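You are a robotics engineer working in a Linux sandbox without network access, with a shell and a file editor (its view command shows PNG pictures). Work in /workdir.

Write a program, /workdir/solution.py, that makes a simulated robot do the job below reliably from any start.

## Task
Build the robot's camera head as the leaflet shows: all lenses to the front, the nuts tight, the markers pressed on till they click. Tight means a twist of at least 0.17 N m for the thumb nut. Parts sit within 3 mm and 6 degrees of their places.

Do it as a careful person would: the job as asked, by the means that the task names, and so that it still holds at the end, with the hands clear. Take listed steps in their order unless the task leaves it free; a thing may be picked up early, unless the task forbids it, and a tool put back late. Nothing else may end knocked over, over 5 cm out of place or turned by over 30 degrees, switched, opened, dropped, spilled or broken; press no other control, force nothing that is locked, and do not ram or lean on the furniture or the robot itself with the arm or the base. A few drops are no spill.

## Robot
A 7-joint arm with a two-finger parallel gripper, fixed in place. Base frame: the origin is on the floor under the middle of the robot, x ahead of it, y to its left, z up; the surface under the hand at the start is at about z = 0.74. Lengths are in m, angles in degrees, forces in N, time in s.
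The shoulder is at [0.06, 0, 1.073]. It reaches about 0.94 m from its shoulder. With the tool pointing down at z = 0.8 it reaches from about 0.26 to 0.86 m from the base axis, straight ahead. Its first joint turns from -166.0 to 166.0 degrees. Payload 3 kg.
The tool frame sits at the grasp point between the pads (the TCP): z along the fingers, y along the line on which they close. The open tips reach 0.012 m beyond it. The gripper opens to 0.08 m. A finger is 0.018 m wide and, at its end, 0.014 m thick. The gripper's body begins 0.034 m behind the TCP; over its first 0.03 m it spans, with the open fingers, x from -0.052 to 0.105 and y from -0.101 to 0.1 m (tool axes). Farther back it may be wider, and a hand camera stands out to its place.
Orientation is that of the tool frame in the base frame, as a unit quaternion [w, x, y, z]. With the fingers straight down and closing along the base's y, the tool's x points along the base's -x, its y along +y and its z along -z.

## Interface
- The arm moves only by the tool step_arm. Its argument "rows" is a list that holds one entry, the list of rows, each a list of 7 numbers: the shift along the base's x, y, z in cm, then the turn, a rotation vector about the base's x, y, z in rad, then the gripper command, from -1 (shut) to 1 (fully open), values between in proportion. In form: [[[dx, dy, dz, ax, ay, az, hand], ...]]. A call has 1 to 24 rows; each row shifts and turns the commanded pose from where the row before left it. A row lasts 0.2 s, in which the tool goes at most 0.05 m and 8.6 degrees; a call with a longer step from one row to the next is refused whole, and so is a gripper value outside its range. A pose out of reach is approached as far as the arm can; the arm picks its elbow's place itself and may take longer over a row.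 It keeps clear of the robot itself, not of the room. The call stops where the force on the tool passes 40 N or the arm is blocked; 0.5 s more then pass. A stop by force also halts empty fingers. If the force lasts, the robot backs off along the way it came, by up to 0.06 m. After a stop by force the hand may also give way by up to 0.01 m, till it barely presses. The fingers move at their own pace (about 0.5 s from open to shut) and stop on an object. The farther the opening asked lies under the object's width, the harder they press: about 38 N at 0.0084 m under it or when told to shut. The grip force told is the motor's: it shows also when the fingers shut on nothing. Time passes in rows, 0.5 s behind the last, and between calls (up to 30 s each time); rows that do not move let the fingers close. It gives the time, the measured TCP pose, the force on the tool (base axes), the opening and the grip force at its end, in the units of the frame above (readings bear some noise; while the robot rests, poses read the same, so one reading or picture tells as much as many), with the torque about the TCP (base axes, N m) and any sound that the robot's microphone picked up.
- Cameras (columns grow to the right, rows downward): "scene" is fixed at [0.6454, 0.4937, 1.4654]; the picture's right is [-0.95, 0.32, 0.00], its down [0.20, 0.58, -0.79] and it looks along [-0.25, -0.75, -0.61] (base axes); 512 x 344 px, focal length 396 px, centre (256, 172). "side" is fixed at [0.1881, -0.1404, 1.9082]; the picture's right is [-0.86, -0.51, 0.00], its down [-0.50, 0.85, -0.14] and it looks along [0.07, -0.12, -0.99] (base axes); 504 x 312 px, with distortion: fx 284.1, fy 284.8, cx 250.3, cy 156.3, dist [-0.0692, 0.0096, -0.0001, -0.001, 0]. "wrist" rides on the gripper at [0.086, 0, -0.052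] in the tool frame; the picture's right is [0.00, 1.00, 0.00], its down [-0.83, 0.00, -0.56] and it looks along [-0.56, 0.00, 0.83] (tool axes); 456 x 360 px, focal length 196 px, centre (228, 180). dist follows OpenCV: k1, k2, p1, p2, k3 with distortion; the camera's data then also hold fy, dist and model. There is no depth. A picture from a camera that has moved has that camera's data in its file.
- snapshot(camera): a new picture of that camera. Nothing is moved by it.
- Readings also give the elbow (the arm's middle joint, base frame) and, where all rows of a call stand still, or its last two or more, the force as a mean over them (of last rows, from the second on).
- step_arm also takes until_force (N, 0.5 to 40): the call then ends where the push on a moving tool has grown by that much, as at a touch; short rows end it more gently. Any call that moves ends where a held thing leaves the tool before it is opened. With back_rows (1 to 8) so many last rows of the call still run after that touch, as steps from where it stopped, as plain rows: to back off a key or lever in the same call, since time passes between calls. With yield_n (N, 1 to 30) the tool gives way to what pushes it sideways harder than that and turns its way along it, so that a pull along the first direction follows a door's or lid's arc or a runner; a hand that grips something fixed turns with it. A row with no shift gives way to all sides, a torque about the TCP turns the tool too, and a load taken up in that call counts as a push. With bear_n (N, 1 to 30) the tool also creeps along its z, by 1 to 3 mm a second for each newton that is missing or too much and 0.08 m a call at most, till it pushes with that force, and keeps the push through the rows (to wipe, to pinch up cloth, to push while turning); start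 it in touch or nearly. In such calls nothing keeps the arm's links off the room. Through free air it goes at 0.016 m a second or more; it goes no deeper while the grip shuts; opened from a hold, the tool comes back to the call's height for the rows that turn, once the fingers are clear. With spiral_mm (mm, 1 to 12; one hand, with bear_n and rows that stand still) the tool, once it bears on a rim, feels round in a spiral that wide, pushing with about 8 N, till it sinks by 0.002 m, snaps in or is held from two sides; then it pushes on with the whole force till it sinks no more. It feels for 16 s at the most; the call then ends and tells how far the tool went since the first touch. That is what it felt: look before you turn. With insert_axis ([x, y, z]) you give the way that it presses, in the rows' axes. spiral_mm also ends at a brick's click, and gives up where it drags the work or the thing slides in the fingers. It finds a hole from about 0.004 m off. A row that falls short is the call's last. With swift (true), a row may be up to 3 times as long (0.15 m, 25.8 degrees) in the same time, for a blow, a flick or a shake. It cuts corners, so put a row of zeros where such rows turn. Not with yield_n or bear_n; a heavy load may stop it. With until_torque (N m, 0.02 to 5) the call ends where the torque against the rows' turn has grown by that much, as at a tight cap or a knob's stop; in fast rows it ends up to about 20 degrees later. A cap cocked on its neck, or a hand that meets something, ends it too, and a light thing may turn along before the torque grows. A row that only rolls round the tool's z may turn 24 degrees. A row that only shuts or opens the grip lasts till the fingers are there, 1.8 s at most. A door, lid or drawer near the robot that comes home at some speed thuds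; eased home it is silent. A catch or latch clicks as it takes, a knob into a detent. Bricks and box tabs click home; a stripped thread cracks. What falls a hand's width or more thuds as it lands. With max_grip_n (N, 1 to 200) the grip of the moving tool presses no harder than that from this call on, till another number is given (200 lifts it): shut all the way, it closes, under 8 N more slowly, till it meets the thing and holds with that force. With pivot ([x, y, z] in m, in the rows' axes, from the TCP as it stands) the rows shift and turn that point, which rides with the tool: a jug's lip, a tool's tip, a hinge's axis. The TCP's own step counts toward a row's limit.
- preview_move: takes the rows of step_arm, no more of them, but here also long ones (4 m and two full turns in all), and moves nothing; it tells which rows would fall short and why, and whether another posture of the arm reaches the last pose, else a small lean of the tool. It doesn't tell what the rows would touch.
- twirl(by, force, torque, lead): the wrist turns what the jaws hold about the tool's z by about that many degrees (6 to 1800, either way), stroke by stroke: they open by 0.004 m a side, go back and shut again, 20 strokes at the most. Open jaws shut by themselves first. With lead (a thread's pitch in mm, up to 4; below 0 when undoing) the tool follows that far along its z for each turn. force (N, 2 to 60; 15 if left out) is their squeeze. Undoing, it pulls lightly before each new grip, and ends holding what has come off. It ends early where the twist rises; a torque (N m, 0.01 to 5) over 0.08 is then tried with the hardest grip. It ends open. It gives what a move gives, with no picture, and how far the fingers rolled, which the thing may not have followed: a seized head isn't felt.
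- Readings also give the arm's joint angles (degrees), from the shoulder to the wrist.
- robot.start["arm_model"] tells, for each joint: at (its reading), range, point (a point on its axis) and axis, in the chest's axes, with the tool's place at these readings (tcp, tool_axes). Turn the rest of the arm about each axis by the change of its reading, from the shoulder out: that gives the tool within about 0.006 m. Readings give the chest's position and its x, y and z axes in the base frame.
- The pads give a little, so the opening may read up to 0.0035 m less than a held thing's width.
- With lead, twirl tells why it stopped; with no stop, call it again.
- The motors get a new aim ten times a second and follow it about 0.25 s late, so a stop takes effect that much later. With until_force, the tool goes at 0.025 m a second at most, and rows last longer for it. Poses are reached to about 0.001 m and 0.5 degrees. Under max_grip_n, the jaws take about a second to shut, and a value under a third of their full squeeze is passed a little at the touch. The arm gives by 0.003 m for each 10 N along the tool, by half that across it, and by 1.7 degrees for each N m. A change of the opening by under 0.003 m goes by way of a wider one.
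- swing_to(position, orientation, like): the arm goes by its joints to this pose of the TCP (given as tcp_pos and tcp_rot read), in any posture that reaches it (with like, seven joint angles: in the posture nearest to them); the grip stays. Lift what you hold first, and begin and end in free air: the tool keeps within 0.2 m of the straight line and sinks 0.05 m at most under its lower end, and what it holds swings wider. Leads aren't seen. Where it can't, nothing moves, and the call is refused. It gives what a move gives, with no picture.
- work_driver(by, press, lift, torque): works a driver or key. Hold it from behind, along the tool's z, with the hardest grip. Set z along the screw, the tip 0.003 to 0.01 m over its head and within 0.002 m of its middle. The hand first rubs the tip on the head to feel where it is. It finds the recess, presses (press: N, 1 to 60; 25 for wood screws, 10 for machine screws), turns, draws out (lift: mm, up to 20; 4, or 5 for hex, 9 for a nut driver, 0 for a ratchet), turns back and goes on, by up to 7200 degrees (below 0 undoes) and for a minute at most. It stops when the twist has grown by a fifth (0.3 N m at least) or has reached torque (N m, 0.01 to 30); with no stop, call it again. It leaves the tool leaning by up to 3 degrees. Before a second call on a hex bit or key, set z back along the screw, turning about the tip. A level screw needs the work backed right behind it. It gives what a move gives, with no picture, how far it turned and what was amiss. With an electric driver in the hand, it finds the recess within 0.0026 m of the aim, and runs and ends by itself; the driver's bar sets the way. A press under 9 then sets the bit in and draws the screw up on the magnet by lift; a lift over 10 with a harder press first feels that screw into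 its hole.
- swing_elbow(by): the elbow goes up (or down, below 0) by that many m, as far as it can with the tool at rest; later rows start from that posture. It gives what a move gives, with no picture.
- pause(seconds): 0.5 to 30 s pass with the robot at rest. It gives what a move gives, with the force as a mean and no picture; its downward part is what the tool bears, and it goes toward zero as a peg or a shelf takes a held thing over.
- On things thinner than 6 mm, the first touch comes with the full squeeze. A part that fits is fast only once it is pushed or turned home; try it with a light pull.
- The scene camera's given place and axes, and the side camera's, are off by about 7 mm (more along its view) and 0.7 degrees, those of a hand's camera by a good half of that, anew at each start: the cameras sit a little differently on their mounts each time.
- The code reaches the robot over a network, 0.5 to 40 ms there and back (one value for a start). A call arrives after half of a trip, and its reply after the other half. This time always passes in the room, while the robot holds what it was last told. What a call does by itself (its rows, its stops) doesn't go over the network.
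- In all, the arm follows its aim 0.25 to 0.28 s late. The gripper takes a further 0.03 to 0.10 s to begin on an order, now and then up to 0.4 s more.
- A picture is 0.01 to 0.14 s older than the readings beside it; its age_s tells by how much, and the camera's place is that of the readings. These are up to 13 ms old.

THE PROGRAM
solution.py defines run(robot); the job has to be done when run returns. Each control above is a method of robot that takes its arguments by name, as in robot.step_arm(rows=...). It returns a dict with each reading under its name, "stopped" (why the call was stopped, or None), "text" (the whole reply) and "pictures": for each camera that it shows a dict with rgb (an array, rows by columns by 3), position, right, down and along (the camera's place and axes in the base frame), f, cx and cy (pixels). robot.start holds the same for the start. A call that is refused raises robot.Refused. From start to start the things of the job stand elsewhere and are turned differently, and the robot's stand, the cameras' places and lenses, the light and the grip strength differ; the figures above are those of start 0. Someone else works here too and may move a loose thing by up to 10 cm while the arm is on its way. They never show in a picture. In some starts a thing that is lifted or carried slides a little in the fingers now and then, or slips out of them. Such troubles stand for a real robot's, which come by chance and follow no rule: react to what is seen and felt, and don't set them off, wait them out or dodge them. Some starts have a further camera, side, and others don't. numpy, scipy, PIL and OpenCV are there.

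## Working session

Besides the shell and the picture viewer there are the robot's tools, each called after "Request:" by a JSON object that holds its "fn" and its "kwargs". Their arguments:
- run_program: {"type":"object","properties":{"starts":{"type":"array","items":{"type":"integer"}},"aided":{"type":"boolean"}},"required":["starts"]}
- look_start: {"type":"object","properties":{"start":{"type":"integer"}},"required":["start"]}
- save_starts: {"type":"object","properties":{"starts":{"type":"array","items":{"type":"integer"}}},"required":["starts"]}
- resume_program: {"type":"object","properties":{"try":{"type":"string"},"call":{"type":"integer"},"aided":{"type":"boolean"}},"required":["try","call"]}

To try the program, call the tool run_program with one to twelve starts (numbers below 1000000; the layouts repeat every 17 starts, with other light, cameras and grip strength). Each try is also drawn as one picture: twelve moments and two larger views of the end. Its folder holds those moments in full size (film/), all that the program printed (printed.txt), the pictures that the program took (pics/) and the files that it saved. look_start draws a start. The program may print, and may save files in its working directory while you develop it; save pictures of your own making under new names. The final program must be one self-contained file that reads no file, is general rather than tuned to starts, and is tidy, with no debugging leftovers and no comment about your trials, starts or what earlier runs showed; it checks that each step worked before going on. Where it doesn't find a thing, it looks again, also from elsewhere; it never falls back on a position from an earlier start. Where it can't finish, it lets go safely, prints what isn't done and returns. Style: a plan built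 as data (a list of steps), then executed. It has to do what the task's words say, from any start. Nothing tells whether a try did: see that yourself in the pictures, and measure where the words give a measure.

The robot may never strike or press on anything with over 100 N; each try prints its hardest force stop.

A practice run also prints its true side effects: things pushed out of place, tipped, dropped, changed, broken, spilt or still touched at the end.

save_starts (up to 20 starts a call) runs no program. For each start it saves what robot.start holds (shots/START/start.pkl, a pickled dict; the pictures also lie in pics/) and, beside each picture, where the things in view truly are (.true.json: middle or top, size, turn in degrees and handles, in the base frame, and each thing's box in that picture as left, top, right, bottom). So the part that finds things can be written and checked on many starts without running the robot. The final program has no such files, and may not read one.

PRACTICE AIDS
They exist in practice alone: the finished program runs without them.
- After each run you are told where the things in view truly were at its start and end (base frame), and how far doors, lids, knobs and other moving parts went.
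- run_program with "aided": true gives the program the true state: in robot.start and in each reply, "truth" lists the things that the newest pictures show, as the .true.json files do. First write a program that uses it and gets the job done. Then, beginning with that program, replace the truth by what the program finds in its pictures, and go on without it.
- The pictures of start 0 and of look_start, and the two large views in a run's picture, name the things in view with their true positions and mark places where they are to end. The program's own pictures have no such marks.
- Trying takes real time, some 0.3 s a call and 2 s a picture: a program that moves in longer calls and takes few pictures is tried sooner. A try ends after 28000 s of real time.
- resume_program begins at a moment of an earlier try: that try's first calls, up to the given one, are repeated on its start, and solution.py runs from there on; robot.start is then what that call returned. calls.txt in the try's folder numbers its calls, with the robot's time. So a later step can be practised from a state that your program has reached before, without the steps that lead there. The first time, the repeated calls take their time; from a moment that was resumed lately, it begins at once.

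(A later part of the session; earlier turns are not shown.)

```bash
cd /workdir && grep -n "depth sensor" runs/037_start151/log.txt | head -5; awk '/step_30/{f=1} f{print} /step_31/{if(f)exit}' runs/037_start151/log.txt | cut -c1-220 | head -80; grep -h -E "MISHAP" runs/037_*/log.txt | cut -c1-150 | sort | uniq | head -40
```

```text
22:        depth sensor [303.2 -477.1 740.6|0.0 0.0 -113.6]
325: 474 1253.3 STEP 30 depth sensor
327: 479 1262.8   match depth sensor [98] q 0.93 e 422 d [-1.1 -0.2 0.0|0.0 0.0 -0.1]
328: 479 1262.8   ways depth sensor [98] 0.1s q 0.93 e 422 r0 [303.4 -475.9 740.6|0.0 0.0 -113.7] d [-0.0 -0.0 0.0|0.0 0.0 -0.0] | next [(203, 0)]
329: 479 1262.8   route depth sensor cost 31 2.5s lean 18/31 w 24 to r0
  65  109.5 MISHAP the orange camera is not where it was
 173  289.7 MISHAP the fingers have shut on nothing
 279  506.5 MISHAP the fingers have shut on nothing
 568 1526.5 MISHAP the fingers have shut on nothing
 660 1657.4 MISHAP the fingers have shut on nothing
 778 2099.4 MISHAP the lamp does not come to lie as it should
 971 2642.5 MISHAP the lamp does not come to lie as it should
1164 3189.7 MISHAP the lamp does not come to lie as it should
1226 3377.6 MISHAP the fingers have shut on nothing
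1436 3979.0 MISHAP the lamp does not come to lie as it should
1622 4522.9 MISHAP the fingers have shut on nothing
1840 5143.7 MISHAP the lamp does not come to lie as it should
2033 5696.6 MISHAP the lamp does not come to lie as it should
```

```bash
cd /workdir && sed -n 325,400p runs/037_start151/log.txt | cut -c1-250
```

```text
 474 1253.3 STEP 30 depth sensor
 475 1254.9   ODD SWING [-12.0, 1.0, -0.0, 139.0, -0.0, 40.0, -42.0] [-34.0, 4.0, -3.0, 137.0, 10.0, 33.0, -49.0] [-25.0, 4.0, -13.0, 138.0, 11.0, 33.0, -50.0]
 479 1262.8   match depth sensor [98] q 0.93 e 422 d [-1.1 -0.2 0.0|0.0 0.0 -0.1]
 479 1262.8   ways depth sensor [98] 0.1s q 0.93 e 422 r0 [303.4 -475.9 740.6|0.0 0.0 -113.7] d [-0.0 -0.0 0.0|0.0 0.0 -0.0] | next [(203, 0)]
 479 1262.8   route depth sensor cost 31 2.5s lean 18/31 w 24 to r0
 483 1275.1   match depth sensor [99] q 0.87 e 224 d [0.2 0.7 0.0|0.0 0.0 0.1]
 487 1278.5   match depth sensor [100] q 0.84 e 209 d [-0.3 -0.2 0.0|0.0 0.0 -0.0]
 488 1279.9   picked depth sensor w 23.4 local [-7.6 0.3 28.3|179.9 -17.9 0.1]
 493 1290.2   hold [101] 0.1s [-7.6 0.3 28.3|179.9 -17.9 0.1]
 493 1290.2   match top plate [101] q 0.76 e 132 d [-0.5 -0.4 0.0|0.0 0.0 0.2]
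 495 1291.7   CALL step_arm {'until_force': 4} | stopped in row 6: TOUCH F [0.1, -0.2, 0.9] T [0.04, -0.01, 0.02] z 866.1 w 23.4
 495 1293.5   lower short -0.17 F [0.1, -0.2, 0.9] off [0.2 0.6 -0.5|-0.1 0.0 -0.1]
 497 1294.2   CALL step_arm {'until_force': 2} | stopped in row 5: TOUCH F [0.8, 0.7, -1.5] T [0.04, -0.01, 0.02] z 867.3 w 23.4
 498 1295.7   CALL step_arm {'until_force': 4} | stopped in row 2: TOUCH F [0.6, 0.9, -0.4] T [0.06, 0.0, -0.04] z 865.8 w 23.4
 498 1296.8   lower short -0.47 F [0.6, 0.9, -0.4] off [0.1 0.0 -0.5|0.0 0.0 0.0]
 501 1299.4   match top plate [102] q 0.78 e 165 d [0.0 -0.4 0.0|0.0 0.0 -0.1]
 501 1299.4   match depth sensor [102] q 0.52 e 38 d [0.0 -1.4 0.0|0.0 0.0 0.1]
 501 1299.4 PRINT done: depth sensor
 501 1299.4 STEP 31 left lamp
 506 1312.2   match lamp [103] q 0.94 e 101 d [0.5 0.0 0.0|0.0 0.0 11.7]
 506 1312.2   ways lamp [103] 0.0s q 0.94 e 101 r0 [665.1 -377.6 740.6|0.0 0.0 68.8] d [0.0 -0.0 0.0|0.0 0.0 0.0] | next [(71, 0), (68, 0)]
 506 1312.2   route lamp cost 12 2.3s lean 6/6 w 25 to r0
 510 1325.1   match lamp [104] q 0.87 e 92 d [-0.6 0.0 0.0|0.0 0.0 1.1]
 514 1328.5   match lamp [105] q 0.91 e 95 d [0.1 -0.4 0.0|0.0 0.0 0.3]
 515 1329.9   picked lamp w 24.4 local [-2.2 -1.4 26.0|179.9 -6.1 -0.2]
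 520 1340.3   hold [106] 0.1s [-2.2 -1.4 26.0|179.9 -6.1 -0.2]
 520 1340.3   match top plate [106] q 0.52 e 69 d [0.3 1.1 0.0|0.0 0.0 -0.0]
 522 1341.9   CALL step_arm {'until_force': 4} | stopped in row 5: TOUCH F [0.7, -0.9, 0.8] T [0.04, 0.02, 0.02] z 860.6 w 24.4
 522 1343.6   lower short -0.13 F [0.7, -0.9, 0.8] off [-0.2 -0.6 -0.1|-0.2 -0.0 0.0]
 525 1346.2   match top plate [107] q 0.57 e 73 d [0.1 -0.2 0.0|0.0 0.0 -0.0]
 525 1346.2   match lamp [107] q 0.86 e 60 d [0.7 -0.3 0.0|0.0 0.0 0.4]
 525 1346.2 PRINT done: left lamp
 525 1346.2 STEP 32 right lamp
 526 1347.9   ODD SWING [25.0, 3.0, -23.0, 137.0, -7.0, 42.0, -68.0] [-9.0, 0.0, -12.0, 141.0, -4.0, 40.0, -9.0] [13.0, 0.0, -33.0, 141.0, -3.0, 40.0, -9.0]
 527 1350.0   ODD SWING [13.0, 0.0, -33.0, 141.0, -3.0, 40.0, -9.0] [-43.0, -3.0, 0.0, 145.0, 0.0, 38.0, 52.0] [-31.0, -3.0, -12.0, 145.0, -1.0, 38.0, 53.0]
 530 1357.2   match lamp [108] q 0.76 e 69 d [-0.8 0.1 0.0|0.0 0.0 1.0]
 530 1357.2   ways lamp [108] 0.0s q 0.76 e 69 r0 [400.8 -246.1 740.6|0.0 0.0 175.6] d [-0.0 -0.0 0.0|0.0 0.0 -0.0] | next [(43, 0), (38, 0)]
 530 1357.2   route lamp cost 11 0.3s lean 6/6 w 25 to r0
 534 1368.5   match lamp [109] q 0.82 e 86 d [-0.6 -0.0 0.0|0.0 0.0 -0.6]
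 538 1371.9   match lamp [110] q 0.91 e 86 d [-1.4 -0.4 0.0|0.0 0.0 0.9]
 539 1373.3   picked lamp w 24.4 local [1.5 -0.9 27.5|179.5 6.0 -0.9]
 543 1381.4   hold [111] 0.1s [1.5 -0.9 27.5|179.5 6.0 -0.9]
 543 1381.4   match top plate [111] q 0.45 e 35 d [-0.1 0.1 0.0|0.0 0.0 -0.3]
 543 1381.4   FIND top plate [111] 0.14 1.1s ['q 0.07 e -14 r0 [443.5 -85.6 828.6|0.0 0.0 120.6]', 'q 0.02 e -12 r0 [361.1 27.3 760.6|0.0 0.0 81.5]', 'q 0.01 e -39 r0 [507.3 -168.5 828.6|0.0 0.0 -179.3]']
 545 1384.0   CALL step_arm {'until_force': 4} | stopped in row 5: TOUCH F [0.6, 0.0, 0.2] T [0.01, -0.03, 0.02] z 864.9 w 24.4
 545 1385.6   lower short 2.77 F [0.6, 0.0, 0.2] off [-0.5 0.6 2.8|0.3 -0.0 0.0]
 546 1385.6   CALL step_arm {'bear_n': 8, 'spiral_mm': 4} | the tool went since the first touch: [-0.0016, 0.0002, -0.0027] stopped in row 8: it sank and bears again, or is held from two sides F [1.2, 0.8, 1.3] T [0.01, 0.0, -0.04] z 861.7 w 24.4
 547 1393.1   CALL step_arm {'until_force': 4} | stopped in row 2: TOUCH F [-0.2, 2.1, 0.8] T [0.04, 0.02, 0.01] z 861.6 w 24.4
 547 1394.1   lower short -0.53 F [-0.2, 2.1, 0.8] off [-1.1 -0.7 -0.5|0.0 0.2 0.2]
 550 1396.7   match top plate [112] q 0.36 e 19 d [-0.4 0.4 0.0|0.0 0.0 -0.0]
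 550 1396.7   FIND top plate [112] 0.14 0.9s ['q 0.03 e -19 r0 [588.9 -189.5 828.6|0.0 0.0 -177.7]', 'q 0.03 e -28 r0 [510.5 -174.2 828.6|0.0 0.0 -175.6]', 'q 0.01 e -38 r0 [513.1 -192.8 828.6|0.0 0.0 -167.7]']
 550 1396.7   match lamp [112] q 0.84 e 64 d [0.2 -0.3 0.0|0.0 0.0 -0.1]
 550 1396.7 PRINT done: right lamp
 550 1396.7 STEP 33 check the upper deck
 557 1411.3   match top plate [115] q 0.65 e 83 d [0.2 -0.1 0.0|0.0 0.0 0.3]
 557 1411.3   match top plate [113, 114, 115] q 0.60 e 258 d [0.1 -0.7 0.0|0.0 0.0 -0.2]
 557 1411.3   ways short marker [113, 114, 115] 0.1s q 0.75 e 117 r0 [517.6 -135.3 833.9|-0.3 -0.0 120.0] d [-0.4 -0.5 -0.7|-0.3 -0.0 0.0] | next []
 557 1411.3   ways short marker [113, 114, 115] 0.1s q 0.78 e 127 r0 [535.7 -65.5 834.0|0.2 -0.1 120.0] d [0.1 -0.2 -0.6|0.2 -0.1 -0.0] | next []
 557 1411.3   ways long marker [113, 114, 115] 0.1s q 0.80 e 183 r0 [526.5 -100.4 834.0|0.3 -0.2 120.0] d [-0.0 -0.2 -0.6|0.3 -0.2 -0.0] | next []
 557 1411.3   ways long marker [113, 114, 115] 0.1s q 0.75 e 176 r0 [545.1 -30.7 834.1|0.2 0.0 135.0] d [0.0 -0.3 -0.5|0.2 0.0 0.0] | next []
 557 1411.3   ways depth sensor [113, 114, 115] 0.6s q 0.59 e 166 r0 [500.8 -74.8 834.2|-2.2 0.3 -105.0] d [-0.2 -2.2 -0.4|-2.2 0.3 0.0] | next [(90, 0)]
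 557 1411.3   ways lamp [113, 114, 115] 0.4s q 0.70 e 112 r0 [535.1 3.1 834.3|-1.1 1.0 -105.1] d [-0.3 -0.3 -0.3|-1.1 1.0 -0.2] | next [(74, 0), (65, 0)]
 557 1411.3   ways lamp [113, 114, 115] 0.4s q 0.80 e 145 r0 [491.4 -160.7 833.9|-0.6 -1.5 -105.6] d [1.2 -0.1 -0.7|-0.6 -1.5 -0.7] | next [(96, 0), (88, 0)]
 557 1411.3 PRINT done: check the upper deck
 557 1411.3 STEP 34 take the hand away
 558 1418.3 PRINT done: take the hand away
```

```bash
cd /workdir && awk '/STEP 32/{f=1} f{print}' runs/037_start147/log.txt | head -95 | cut -c1-230
```

```text
 553 1497.8 STEP 32 right lamp
 558 1509.2   match lamp [107] q 0.71 e 80 d [-0.4 -0.1 0.0|0.0 0.0 -0.1]
 558 1509.2   ways lamp [107] 0.0s q 0.71 e 80 r0 [619.1 69.8 740.4|0.0 0.0 -20.1] d [-0.0 0.0 0.0|0.0 0.0 -0.0] | next [(39, 0), (30, 0)]
 558 1509.2   route lamp cost 11 0.2s lean 0/0 w 25 to r0
 562 1520.5   match lamp [108] q 0.79 e 76 d [0.2 -0.1 0.0|0.0 0.0 0.8]
 566 1524.0   match lamp [109] q 0.74 e 69 d [-0.5 -1.1 0.0|0.0 0.0 0.5]
 567 1525.4   picked lamp w 7.5 local [-0.2 -1.2 26.5|179.9 -0.1 -0.4]
 568 1525.4   CALL step_arm {} | stopped in row 3: the held thing left the tool F [0.9, 0.0, 1.4] T [-0.04, 0.04, 0.02] z 820.9 w 0.0
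 568 1526.5 MISHAP the fingers have shut on nothing
 568 1526.5 PRINT setback at right lamp: the fingers have shut on nothing
 582 1548.5   STRAYS lamp [110, 111, 112] 0.16 1.2s ['q 0.96 e 137 r1 [657.0 33.0 755.0|90.2 1.3 -106.3]', 'q 0.77 e 92 r2 [648.9 34.7 769.4|148.5 2.8 -106.3]']
 582 1548.5   FIND lamp [110, 111, 112] 0.16 0.5s ['q 0.95 e 136 r1 [628.0 41.6 754.4|90.0 0.0 73.2]', 'q 0.57 e 57 r5 [628.3 41.8 751.4|164.0 -90.0 0.0]', 'q 0.57 e 57 r4 [657.3 33.4 751.4|-164.0 90.0 0.0]']
 586 1561.2   ways lamp [113] 0.3s q 0.98 e 100 r1 [627.9 41.6 754.9|90.0 -0.9 73.4] d [-0.1 0.0 30.3|-179.7 0.4 -179.6] | next [(100, 1), (92, 4)]
 590 1572.2   ways lamp [113, 114] 1.4s q 0.98 e 198 r1 [627.8 41.6 754.8|90.1 0.2 73.2] d [0.0 -0.0 -0.0|0.1 -0.2 -1.0] | next [(198, 1), (147, 5)]
 594 1584.0   ways lamp [113, 114, 115] 1.8s q 0.97 e 297 r1 [627.9 41.6 754.7|89.9 0.4 73.1] d [0.0 -0.1 0.0|-0.2 -0.1 -0.2] | next [(297, 1), (232, 4)]
 598 1595.5   ways lamp [113, 114, 115, 116] 2.4s q 0.96 e 389 r1 [627.9 41.6 754.7|89.8 0.1 73.1] d [-0.1 -0.0 0.0|-0.1 0.0 0.3] | next [(389, 1), (293, 4)]
 598 1595.5   review lost: []
 598 1595.5 STEP 32 right lamp
 598 1595.5   DETOUR lamp cost 36 1.0s lean 0/0 w 22 to r1
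 602 1612.9   match lamp [117] q 0.97 e 93 d [-0.0 -0.0 0.2|-0.0 0.3 0.0]
 606 1616.4   match lamp [118] q 0.88 e 83 d [0.5 -0.0 0.9|0.0 -0.1 -0.0]
 606 1616.4   match lamp [118] q 0.69 e 49 d [0.2 0.0 -0.9|-0.0 0.0 0.0]
 607 1617.8   picked lamp w 21.4 local [21.9 0.1 6.1|-89.9 0.4 89.8]
 611 1628.2   hold [119] 0.0s [21.9 0.1 6.1|-89.9 0.4 89.8]
 612 1628.2   CALL step_arm {'until_force': 3} | stopped in row 15: TOUCH F [-0.3, 0.1, 0.6] T [-0.02, -0.02, 0.02] z 761.1 w 21.4
 612 1631.9   lower short 0.46 F [-0.3, 0.1, 0.6] off [0.8 0.5 1.1|-0.2 0.4 0.0]
 618 1644.7   ways lamp [120] 0.4s q 0.99 e 101 r1 [552.6 114.5 754.7|90.1 -0.7 103.4] d [0.7 0.3 0.8|0.1 0.4 0.7] | next [(101, 1), (92, 4)]
 622 1656.2   ways lamp [120, 121] 1.9s q 0.97 e 196 r1 [552.4 114.5 754.8|90.5 0.0 103.2] d [0.1 0.1 -0.1|0.3 -0.2 -0.7] | next [(196, 1), (142, 4)]
 626 1668.5   ways lamp [120, 121, 122] 2.1s q 0.95 e 283 r1 [582.0 121.4 754.3|89.6 -0.1 -76.6] d [-0.0 -0.2 30.3|-179.9 -0.2 180.0] | next [(283, 1), (224, 4)]
 631 1685.5   ways lamp [120, 121, 122, 123] 2.6s q 0.93 e 368 r1 [581.9 121.3 754.5|90.2 0.1 -76.7] d [0.0 0.2 0.1|0.6 -0.0 -0.2] | next [(368, 1), (268, 4)]
 631 1685.5   review lost: []
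 631 1685.5   DETOUR lamp cost 38 1.1s lean 0/0 w 22 to r1
 636 1706.0   match lamp [124] q 0.93 e 87 d [0.1 0.0 0.0|0.0 -0.1 0.0]
 640 1709.5   match lamp [125] q 0.76 e 67 d [-0.2 -0.0 -0.2|-0.0 0.1 -0.0]
 640 1709.5   match lamp [125] q 0.62 e 34 d [0.3 0.0 2.0|0.0 -0.0 0.0]
 641 1710.9   picked lamp w 21.6 local [21.7 0.1 3.2|-90.0 0.0 89.9]
 645 1725.0   hold [126] 0.0s [21.7 0.1 3.2|-90.0 0.0 89.9]
 646 1725.0   CALL step_arm {'until_force': 3} | stopped in row 15: TOUCH F [-0.8, -0.4, 0.4] T [0.04, 0.0, 0.03] z 757.7 w 21.6
 646 1728.8   lower short 0.09 F [-0.8, -0.4, 0.4] off [-1.2 0.1 1.1|-0.1 -0.3 0.0]
 652 1741.6   ways lamp [127] 0.3s q 0.98 e 100 r1 [564.4 34.0 754.6|89.8 -0.8 93.7] d [-1.3 0.2 0.7|-0.2 -0.3 0.8] | next [(100, 1), (92, 4)]
 656 1753.0   ways lamp [127, 128] 1.6s q 0.97 e 196 r1 [564.4 34.1 754.8|90.0 0.4 93.5] d [0.1 0.2 -0.0|0.2 -0.3 -1.2] | next [(196, 1), (142, 5)]
 660 1764.8   ways lamp [127, 128, 129] 2.4s q 0.96 e 291 r1 [564.4 34.0 754.7|89.9 0.7 93.5] d [-0.1 -0.1 -0.0|-0.1 0.1 -0.2] | next [(291, 1), (231, 4)]
 665 1782.1   ways lamp [127, 128, 129, 130] 2.4s q 0.93 e 372 r1 [564.4 34.0 754.7|90.1 0.3 93.6] d [0.0 -0.0 -0.0|0.2 0.1 0.4] | next [(372, 1), (270, 4)]
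 665 1782.1   review lost: []
 665 1782.1   DETOUR lamp cost 29 0.1s lean 30/54 w 22 to r0
 670 1801.3   match lamp [131] q 0.76 e 66 d [-0.3 -0.0 0.4|-0.0 0.4 -0.0]
 674 1804.8   match lamp [132] q 0.55 e 21 d [-1.2 -0.0 -0.5|-0.0 2.3 -0.0]
 674 1804.8   match lamp [132] q 0.43 e 7 d [-2.4 -0.0 0.5|-0.0 5.3 0.0]
 675 1806.2   picked lamp w 21.5 local [-20.2 1.0 17.1|-119.9 -0.9 -91.6]
 679 1821.0   hold [133] 0.0s [-20.2 1.0 17.1|-119.9 -0.9 -91.6]
 680 1821.0   CALL step_arm {'until_force': 3} | stopped in row 16: TOUCH F [-0.3, 0.4, 1.1] T [-0.02, 0.02, 0.0] z 767.9 w 21.5
 680 1824.8   lower short 0.15 F [-0.3, 0.4, 1.1] off [-0.0 0.8 0.1|-0.3 -0.4 -0.4]
 686 1838.0   ways lamp [134] 0.4s q 0.81 e 99 r2 [579.0 35.9 770.5|179.7 -0.3 139.3] d [0.5 1.5 30.1|179.7 -0.3 -179.7] | next [(59, 2), (59, 2)]
 690 1849.0   ways lamp [134, 135] 1.4s q 0.79 e 198 r2 [578.9 35.8 770.4|179.6 -0.0 138.9] d [0.1 -0.1 0.1|-0.1 -0.2 0.4] | next [(117, 2), (99, 0)]
 694 1860.3   ways lamp [134, 135, 136] 2.0s q 0.82 e 282 r2 [578.8 35.7 770.6|179.9 0.0 139.1] d [-0.0 -0.1 -0.1|0.3 -0.1 -0.2] | next [(171, 0), (162, 2)]
 694 1860.3   review lost: []
 694 1860.3   DETOUR lamp cost 39 0.1s lean 40/32 w 22 to r1
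 698 1875.1   match lamp [137] q 0.82 e 60 d [-0.1 0.2 0.0|-0.0 0.0 -0.1]
 702 1878.5   match lamp [138] q 0.67 e 43 d [-1.0 0.1 0.0|0.0 -0.0 0.1]
 702 1878.5   match lamp [138] q 0.70 e 50 d [0.2 2.3 0.0|0.0 0.0 -0.1]
 703 1879.9   picked lamp w 21.5 local [4.7 0.2 -4.1|-40.0 -0.1 89.9]
 707 1894.3   hold [139] 0.0s [4.7 0.2 -4.1|-40.0 -0.1 89.9]
 708 1894.3   CALL step_arm {'until_force': 3} | stopped in row 15: TOUCH F [1.3, 0.1, 1.3] T [0.05, -0.01, 0.02] z 761.8 w 21.5
 708 1898.0   lower short 0.44 F [1.3, 0.1, 1.3] off [1.1 0.2 -0.9|0.1 -0.2 0.1]
 714 1915.2   ways lamp [140] 0.6s q 0.99 e 101 r1 [561.1 34.6 754.9|90.3 -0.5 93.2] d [0.4 0.5 28.5|-179.7 0.8 179.5] | next [(101, 1), (92, 4)]
 718 1927.1   ways lamp [140, 141] 1.5s q 0.98 e 198 r1 [561.0 34.7 754.9|90.3 -0.1 93.2] d [0.0 0.0 -0.1|-0.1 -0.0 -0.4] | next [(198, 1), (146, 4)]
 722 1938.7   ways lamp [140, 141, 142] 2.0s q 0.96 e 284 r1 [591.3 36.3 754.5|89.6 -0.3 -86.8] d [-0.0 -0.3 30.4|179.8 0.1 179.6] | next [(284, 1), (222, 4)]
 727 1955.5   ways lamp [140, 141, 142, 143] 2.7s q 0.93 e 367 r1 [591.3 36.4 754.4|89.6 -0.1 -86.7] d [-0.0 -0.0 -0.1|0.0 0.1 -0.2] | next [(367, 1), (271, 4)]
 727 1955.5   review lost: []
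 727 1955.5   DETOUR lamp cost 38 1.1s lean 0/0 w 22 to r1
 732 1976.0   match lamp [144] q 0.97 e 95 d [0.2 -0.0 -0.0|-0.0 -0.0 -0.0]
 736 1979.5   match lamp [145] q 0.81 e 72 d [1.5 -0.0 0.2|0.0 0.1 0.0]
 736 1979.5   match lamp [145] q 0.79 e 70 d [0.1 0.0 -1.3|0.0 0.0 0.0]
 737 1980.9   picked lamp w 21.3 local [23.0 0.1 5.3|-90.0 0.1 89.9]
 741 1995.2   hold [146] 0.0s [23.0 0.1 5.3|-90.0 0.1 89.9]
 742 1995.2   CALL step_arm {'until_force': 3} | stopped in row 15: TOUCH F [-1.0, 0.5, -0.2] T [-0.01, -0.02, -0.01] z 759.8 w 21.3
 742 1998.9   lower short 0.10 F [-1.0, 0.5, -0.2] off [0.3 0.1 0.5|-0.1 0.0 -0.3]
 748 2011.8   ways lamp [147] 0.5s q 0.99 e 102 r1 [551.9 114.1 754.4|90.1 -0.5 103.0] d [0.5 -0.0 0.1|0.1 0.0 0.5] | next [(102, 1), (93, 4)]
 752 2023.5   ways lamp [147, 148] 1.4s q 0.97 e 196 r1 [552.0 114.2 754.6|90.4 0.4 102.6] d [0.1 0.2 0.1|0.3 -0.4 -0.9] | next [(196, 1), (144, 5)]
 756 2035.2   ways lamp [147, 148, 149] 2.5s q 0.94 e 283 r1 [551.9 114.1 754.6|90.4 0.7 102.7] d [-0.1 0.0 -0.1|0.0 0.1 -0.4] | next [(283, 1), (221, 4)]
 761 2052.8   ways lamp [147, 148, 149, 150] 2.9s q 0.93 e 373 r1 [581.3 120.7 754.5|89.8 -0.9 -77.3] d [-0.1 0.2 30.1|-179.8 0.1 179.9] | next [(372, 1), (269, 4)]
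 761 2052.8   review lost: []
 761 2052.8   DETOUR lamp cost 38 1.4s lean 1/0 w 22 to r1
 766 2073.8   match lamp [151] q 0.96 e 92 d [0.4 -0.0 -0.3|-0.0 -0.0 -0.0]
 770 2077.3   match lamp [152] q 0.77 e 66 d [0.3 -0.0 0.5|-0.0 -0.3 -0.0]
 770 2077.3   match lamp [152] q 0.78 e 65 d [0.1 -0.0 0.1|0.0 0.3 0.0]
 771 2078.7   picked lamp w 21.4 local [21.9 0.1 5.0|-90.0 0.0 89.7]
 775 2092.9   hold [153] 0.0s [21.9 0.1 5.0|-90.0 0.0 89.7]
 776 2092.9   CALL step_arm {'until_force': 3} | stopped in row 16: TOUCH F [0.5, 0.0, 1.0] T [-0.01, -0.04, -0.02] z 759.3 w 21.4
 776 2096.7   lower short -0.01 F [0.5, 0.0, 1.0] off [-0.3 -0.0 -0.1|0.2 -0.1 -0.3]
 778 2099.4 MISHAP the lamp does not come to lie as it should
 778 2099.4 PRINT setback at right lamp: the lamp does not come to lie as it should
 779 2101.1 STEP 32 right lamp
 783 2110.9   ways lamp [154] 0.4s q 0.99 e 102 r1 [562.5 34.6 754.6|90.0 -0.7 93.8] d [-0.5 0.2 -1.3|-0.0 -0.2 0.7] | next [(102, 1), (94, 4)]
 787 2122.7   ways lamp [154, 155] 1.8s q 0.98 e 202 r1 [562.4 34.7 754.7|89.9 0.2 93.6] d [0.1 0.1 -0.0|-0.0 -0.2 -0.9] | next [(202, 1), (146, 5)]
```

```bash
cd /workdir && cat src/b_parts.py; cat dev/sh.py
```

```text
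# ---------------------------------------------------------------- the parts
# Sizes in mm. Each part's origin lies under the middle of its body, and its front faces -y.

COLOURS = {
    "table": (108, 128, 111), "metal": (175, 175, 172), "white": (220, 220, 212), "ball": (165, 165, 165),
    "dark": (42, 42, 42), "foot": (64, 64, 65), "steel": (92, 93, 90), "teal": (42, 84, 90),
    "blue": (56, 85, 150), "orange": (205, 110, 56), "red": (115, 42, 30), "yellow": (165, 136, 44),
    "brass": (148, 112, 38), "bore": (48, 20, 12), "green": (58, 102, 70), "hand": (140, 142, 142),
}
PAINT = {name: index for index, name in enumerate(COLOURS)}
FORWARD = turn("x", 90)
STUDS = [(-108, -32), (-108, 32), (108, -32), (108, 32)]
TRAY_PINS = [(x, y) for x in (-69, -23, 23, 69) for y in (-24, 24)]
DECK, STUD_TOP, SPACER_HEIGHT, PLATE, RAILS, TRAY_TOP = 46.0, 105.0, 42.0, 6.0, 20.0, 8.0


def pocket(x, y, width, depth, floor, paint):
    """Four low walls round a place of the given inner size."""
    a, b, wall, z = width / 2, depth / 2, 2.3, (floor, floor + 4.8)
    return [box((x - a - wall, x + a + wall), (y + s * b, y + s * (b + wall))[::s], z, paint) for s in (-1, 1)] + \
           [box((x + s * a, x + s * (a + wall))[::s], (y - b - wall, y + b + wall), z, paint) for s in (-1, 1)]


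def sheet(outline, z, paint):
    """A flat piece whose top catches the light while its sides stay dim."""
    return [prism(outline, (z[1] - 0.3, z[1]), paint), prism(outline, (z[0], z[1] - 0.3), "steel", traced=False)]


def rectangle(a, b):
    return [(-a, -b), (a, -b), (a, b), (-a, b)]


def hole(radius, x, y, z, paint):
    return rod(radius, (z - 0.1, z + 0.02), paint, at(x, y), 16)


def base_solids():
    solids = sheet(rectangle(119.6, 44.55), (DECK - 6, DECK), "metal")
    solids += [rod(73.65, (0, 14.9), "foot", sides=40), rod(25, (14.9, DECK - 6), "foot", traced=False),
               box((-94.7, 94.7), (-47.85, -44.55), (29.2, DECK - 0.1), "teal")]
    for x, width in ((-62, 32.2), (0, 38.2), (62, 32.2)):
        solids += pocket(x, -16, width, 36.2, DECK, "dark")
    solids += [rod(3, (DECK, STUD_TOP - 2), "steel", at(x, y), 12, traced=False) for x, y in STUDS]
    return solids + [rod(2.5, (DECK, DECK + 10), "steel", at(x, 28), 12, traced=False) for x in (-47, 47)]


def top_plate_solids():
    solids = sheet(rectangle(90, 27), (0, PLATE), "metal")
    for s in (-1, 1):
        end = [(s * x, k * y) for x, y in ((78, 27), (94, 44), (120, 44)) for k in (-1, 1)]
        solids += sheet(end, (0, PLATE), "metal") + pocket(s * 84, 0, 23.7, 23.7, PLATE, "dark")
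    solids += pocket(0, -11, 111.7, 25.7, PLATE, "teal")
    return solids + [rod(3, (PLATE, PLATE + 10), "steel", at(x, 18), 12, traced=False) for x in (-54, -18, 18, 54)]


def stand_solids():
    rails = [box((x - 5, x + 5), (-41, 41), (4, RAILS), "metal", traced=False) for x in (-60, 60)]
    return rails + [box((-72, 72), (-45, 45), (0, 4), "metal", traced=False)]


def tray_solids():
    pins = [rod(3, (TRAY_TOP, TRAY_TOP + 10), "steel", at(x, y), 12, traced=False) for x, y in TRAY_PINS]
    return sheet(rectangle(91.5, 44.3), (0, TRAY_TOP), "white") + pins


def leaflet_solids():
    prop = [(x, y, z) for x in (-210, 210) for y, z in ((10, 0), (170, 0), (140, 235))]
    face = moved([box((-210, 210), (0, 297), (-2, 0), "white")], turn("x", 60))
    return face + [Solid(np.array(prop) * MM, "steel", False)]


def board_solids():
    chips = [box((x - 6.7, x + 6.7), (-6.7, 6.7), (3, 6), "dark") for x in (-29.4, 29.4)]
    holes = [hole(3, x, 0, 3, "table") for x in (-47, 47)]
    heat_sink = sheet(rectangle(16, 11), (3, 22), "metal")
    return [box((-54.8, 54.8), (-12.7, 12.7), (0, 3), "green")] + heat_sink + chips + holes


def blue_camera_solids():
    axis = at(z=18.3) @ FORWARD
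    lens = [rod(9, (16.9, 22), "dark", axis), rod(10.6, (22, 38.8), "dark", axis)]
    return [box((-14.85, 14.85), (-16.9, 16.9), (0, 32.3), "blue", 2)] + lens


def orange_camera_solids():
    return [box((-17.85, 17.85), (-16.7, 16.7), (0, 34.3), "orange", 2.5),
            rod(11, (16.7, 24.6), "dark", at(z=19) @ FORWARD)]


def lamp_solids():
    return [box((-11, 11), (-11, 11), (0, 30.2), "yellow", 2), rod(9.1, (11, 14), "metal", at(z=18.9) @ FORWARD)]


def spacer_solids():
    return [rod(7.3, (0, SPACER_HEIGHT), "red"), rod(3.4, (-0.02, SPACER_HEIGHT + 0.02), "bore", sides=16)]


def nut_solids():
    return [rod(12.3, (5.7, 15.1), "brass"), rod(7, (0, 5.7), "brass"), rod(3, (-0.02, 15.12), "bore", sides=16)]


def sensor_solids():
    lenses = [rod(r, (12.1, 12.2), "dark", at(x, 0, 15.5) @ FORWARD)
              for x, r in ((-36.5, 5.1), (8.2, 3.4), (36.5, 5.1))]
    window = box((-50.5, 50.5), (-12.1, -11.7), (8, 23), "steel")
    return [box((-54.7, 54.7), (-11.7, 11.7), (0, 26.6), "dark", 3), window] + lenses


def marker_solids(height):
    return [rod(7.3, (0, 17.2), "dark"), rod(2.8, (17.2, height - 8), "dark", sides=12), ball(9.5, height, "ball")]


@functools.cache
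def hand_in_view(opening):
    """The fingers and the palm's edge as the hand's camera sees them, in tool axes."""
    half = opening / 2
    sections = [(9, 0, 14, 12), (9, 0, 17, -6), (10.5, 4, 26, -28), (10.5, 4, 26, -36)]
    fingers = [Solid(np.array([(k * x, s * (half + y), z) for x, *ys, z in sections for k in (-1, 1) for y in ys]) * MM,
                     "hand", False) for s in (-1, 1)]
    return Model(fingers + [box((-21, 21), (-100, 100), (-50, -35), "hand", traced=False)])


# A grip closes along an axis through a middle. That middle lies at one of the spots on the pads: (x, z) in tool axes.
Grip = namedtuple("Grip", "middle axis width spots cost")
PAD_CORNERS = [(-4, 7), (4, 7), (-6, 9), (6, 9)]


def deep(*depths):
    return [(0, depth) for depth in depths]


class Kind:
    """A sort of thing: its shape and how it may be gripped.

    After a turn by the period it is the same; after a turn by alike only a close look tells the difference."""

    def __init__(self, name, solids, grips=(), period=360, alike=360, reversible=False, ledge=None, pitch=3.0):
        self.name, self.grips, self.period, self.ledge = name, grips, period, ledge
        self.model = Model(solids, pitch / 2 * MM)
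        self.skin = skin(solids, pitch * MM)
        self.body = (solids[0].points.min(0) + solids[0].points.max(0)) / 2
        self.round, self.big = period < 90, self.model.radius > 0.08
        ends = [np.eye(4)] + [frame(2 * self.body) @ turn("x", 180)] * reversible
        self.turns = np.array([end @ turn("z", angle) for end in ends for angle in range(0, 360, period)])
        self.lookalikes = [turn("z", angle) for angle in range(0, 360, alike)]

    def turned_like(self, pose, other):
        """The same thing in the same place, its axes as near as they can be to those of another pose."""
        pose = max(pose @ self.turns, key=lambda same: (same * other)[:3, :3].sum())
        between = inverse(pose) @ other
        spin = np.degrees(np.arctan2(between[1, 0] - between[0, 1], between[0, 0] + between[1, 1]))
        return pose @ turn("z", spin * self.round)


ROUND = 15
BASE = Kind("base", base_solids(), alike=180, ledge=DECK)
STAND = Kind("stand", stand_solids(), period=180, ledge=RAILS)
PLATE_ON_STAND = Kind("top plate", moved(top_plate_solids(), at(z=RAILS)) + stand_solids(), alike=180)
TRAY = Kind("tray", tray_solids(), period=180, ledge=TRAY_TOP)
UPPER_DECK = skin([box((-120, 120), (-44, 44), (88, 110), "metal"), box((-95, 95), (-23, 12), (110, 124), "metal"),
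                   box((-64, 64), (8, 28), (110, 166), "metal")], 4 * MM)
LEAFLET = Kind("leaflet", leaflet_solids(), pitch=10.0)
BLUE_CAMERA = Kind("blue camera", blue_camera_solids(), [
    Grip((0, -3, 23), "x", 30, deep(5, 2), 0), Grip((0, -11, 18), "y", 56, deep(7, 3), 4),
    Grip((0, -3, 16), "z", 32, deep(10, 6), 0), Grip((0, 0, 12), "x", 30, deep(10, 6), 4)])
ORANGE_CAMERA = Kind("orange camera", orange_camera_solids(), [
    Grip((0, 0, 25), "x", 36, deep(4, 1), 0), Grip((0, -4, 19), "y", 42, deep(7, 3), 4),
    Grip((0, 0, 17), "z", 34, deep(10, 6), 0), Grip((0, 0, 13), "x", 36, deep(10, 6), 4)], alike=90)
LAMP = Kind("lamp", lamp_solids(), [
    Grip((0, 0, 22), "x", 22, deep(5, 2, 8), 0), Grip((0, -1.5, 21), "y", 25, deep(5, 2, 8), 1),
    Grip((0, 0, 15), "z", 30, deep(8, 5), 0), Grip((0, 0, 10), "x", 22, deep(5, 8), 4)], alike=90)
BOARD = Kind("circuit board", board_solids(), [
    Grip((0, 0, 16), "x", 32, deep(6, 8), 0), Grip((0, 0, 16), "y", 22, deep(4, 6, 8), 1),
    Grip((0, 0, 18.5), "x", 32, deep(8) + PAD_CORNERS, 4), Grip((0, 0, 11), "z", 22, deep(8), 4)], period=180)
SPACER = Kind("spacer", spacer_solids(), [
    Grip((0, 0, 33), "x", 15, deep(3) + PAD_CORNERS, 0), Grip((0, 0, 21), "x", 15, deep(6, 9), 2),
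    Grip((0, 0, 21), "z", 42, deep(7, 9), 2)], period=ROUND, reversible=True)
TOP_PLATE = Kind("top plate", top_plate_solids(), [
    Grip((x, 0, 3), "y", 54, deep(depth), cost + abs(x) / 3) for x in (0, -20, 20, -40, 40)
    for depth, cost in ((5, 0), (10.5, 15))] + [Grip((0, 18, 13), "x", 42, deep(8), 40)], alike=180, ledge=PLATE)
NUT = Kind("thumb nut", nut_solids(), [
    Grip((0, 0, 10), "x", 24, deep(5.5, 8.5) + PAD_CORNERS, 0), Grip((0, 0, 8.5), "x", 24, PAD_CORNERS, 2),
    Grip((0, 0, 7.5), "z", 15, deep(6), 2)], period=ROUND)
SHORT_MARKER, LONG_MARKER = (
    Kind(name, marker_solids(height), [
        Grip((0, 0, height), "x", 19, deep(0, 3, 6) + PAD_CORNERS[:2], 0),
        Grip((0, 0, 10), "x", 15, deep(7), 15)], period=ROUND)
    for name, height in (("short marker", 36.3), ("long marker", 62.4)))
SENSOR = Kind("depth sensor", sensor_solids(), [
    Grip((x, 0, 18), "y", 24, deep(6, 11), abs(x) / 5) for x in (2, 34, -38)] + [
    Grip((x, 0, 13.3), axis, width, deep(3, 7), abs(x) / 6)
    for x in (-38, 0, 38) for axis, width in (("y", 24), ("z", 27))],
    alike=180)
import sys
exec(open('dev/rl.py').read())
def show(run,ns,s=1.4,cols=3,nxt=0,draw=True):
    ims=[]
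    for n in ns:
        v=look(run,n); im=cv2.resize(v.rgb.clip(0,255).astype('u1')[...,::-1],None,fx=s,fy=s,interpolation=cv2.INTER_CUBIC)
        try: b=bench_of(state(run,n+nxt))
        except Exception: b=bench_of(state(run,n))
        for t in b.things if draw else []:
            if t.kind is LEAFLET or t.lost: continue
            o=visible_outline(v,t.kind.model,t.pose,[(x.kind.model,x.pose) for x in b.things if x is not t and not x.lost],most=120)
            for q in v.project(apply(t.pose,o.points)): cv2.circle(im,tuple(np.round((q+.5)*s*8-4).astype(int)),5,(0,255,255),-1,shift=3)
        cv2.putText(im,str(n),(5,22),0,.8,(0,0,255),2); ims.append(im)
    ims+=[ims[0]*0]*(-len(ims)%cols); cv2.imwrite('v/a.png',np.vstack([np.hstack(ims[i:i+cols]) for i in range(0,len(ims),cols)]))
if __name__=='__main__':
    a=sys.argv[2:]; o=dict(x.split('=') for x in a if '=' in x); ns=[int(x) for x in a if '=' not in x]
    show(sys.argv[1],ns,s=float(o.get('s',1.2)),cols=int(o.get('cols',min(3,len(ns)))),nxt=int(o.get('nxt',0)),draw=int(o.get('draw',1)))
```

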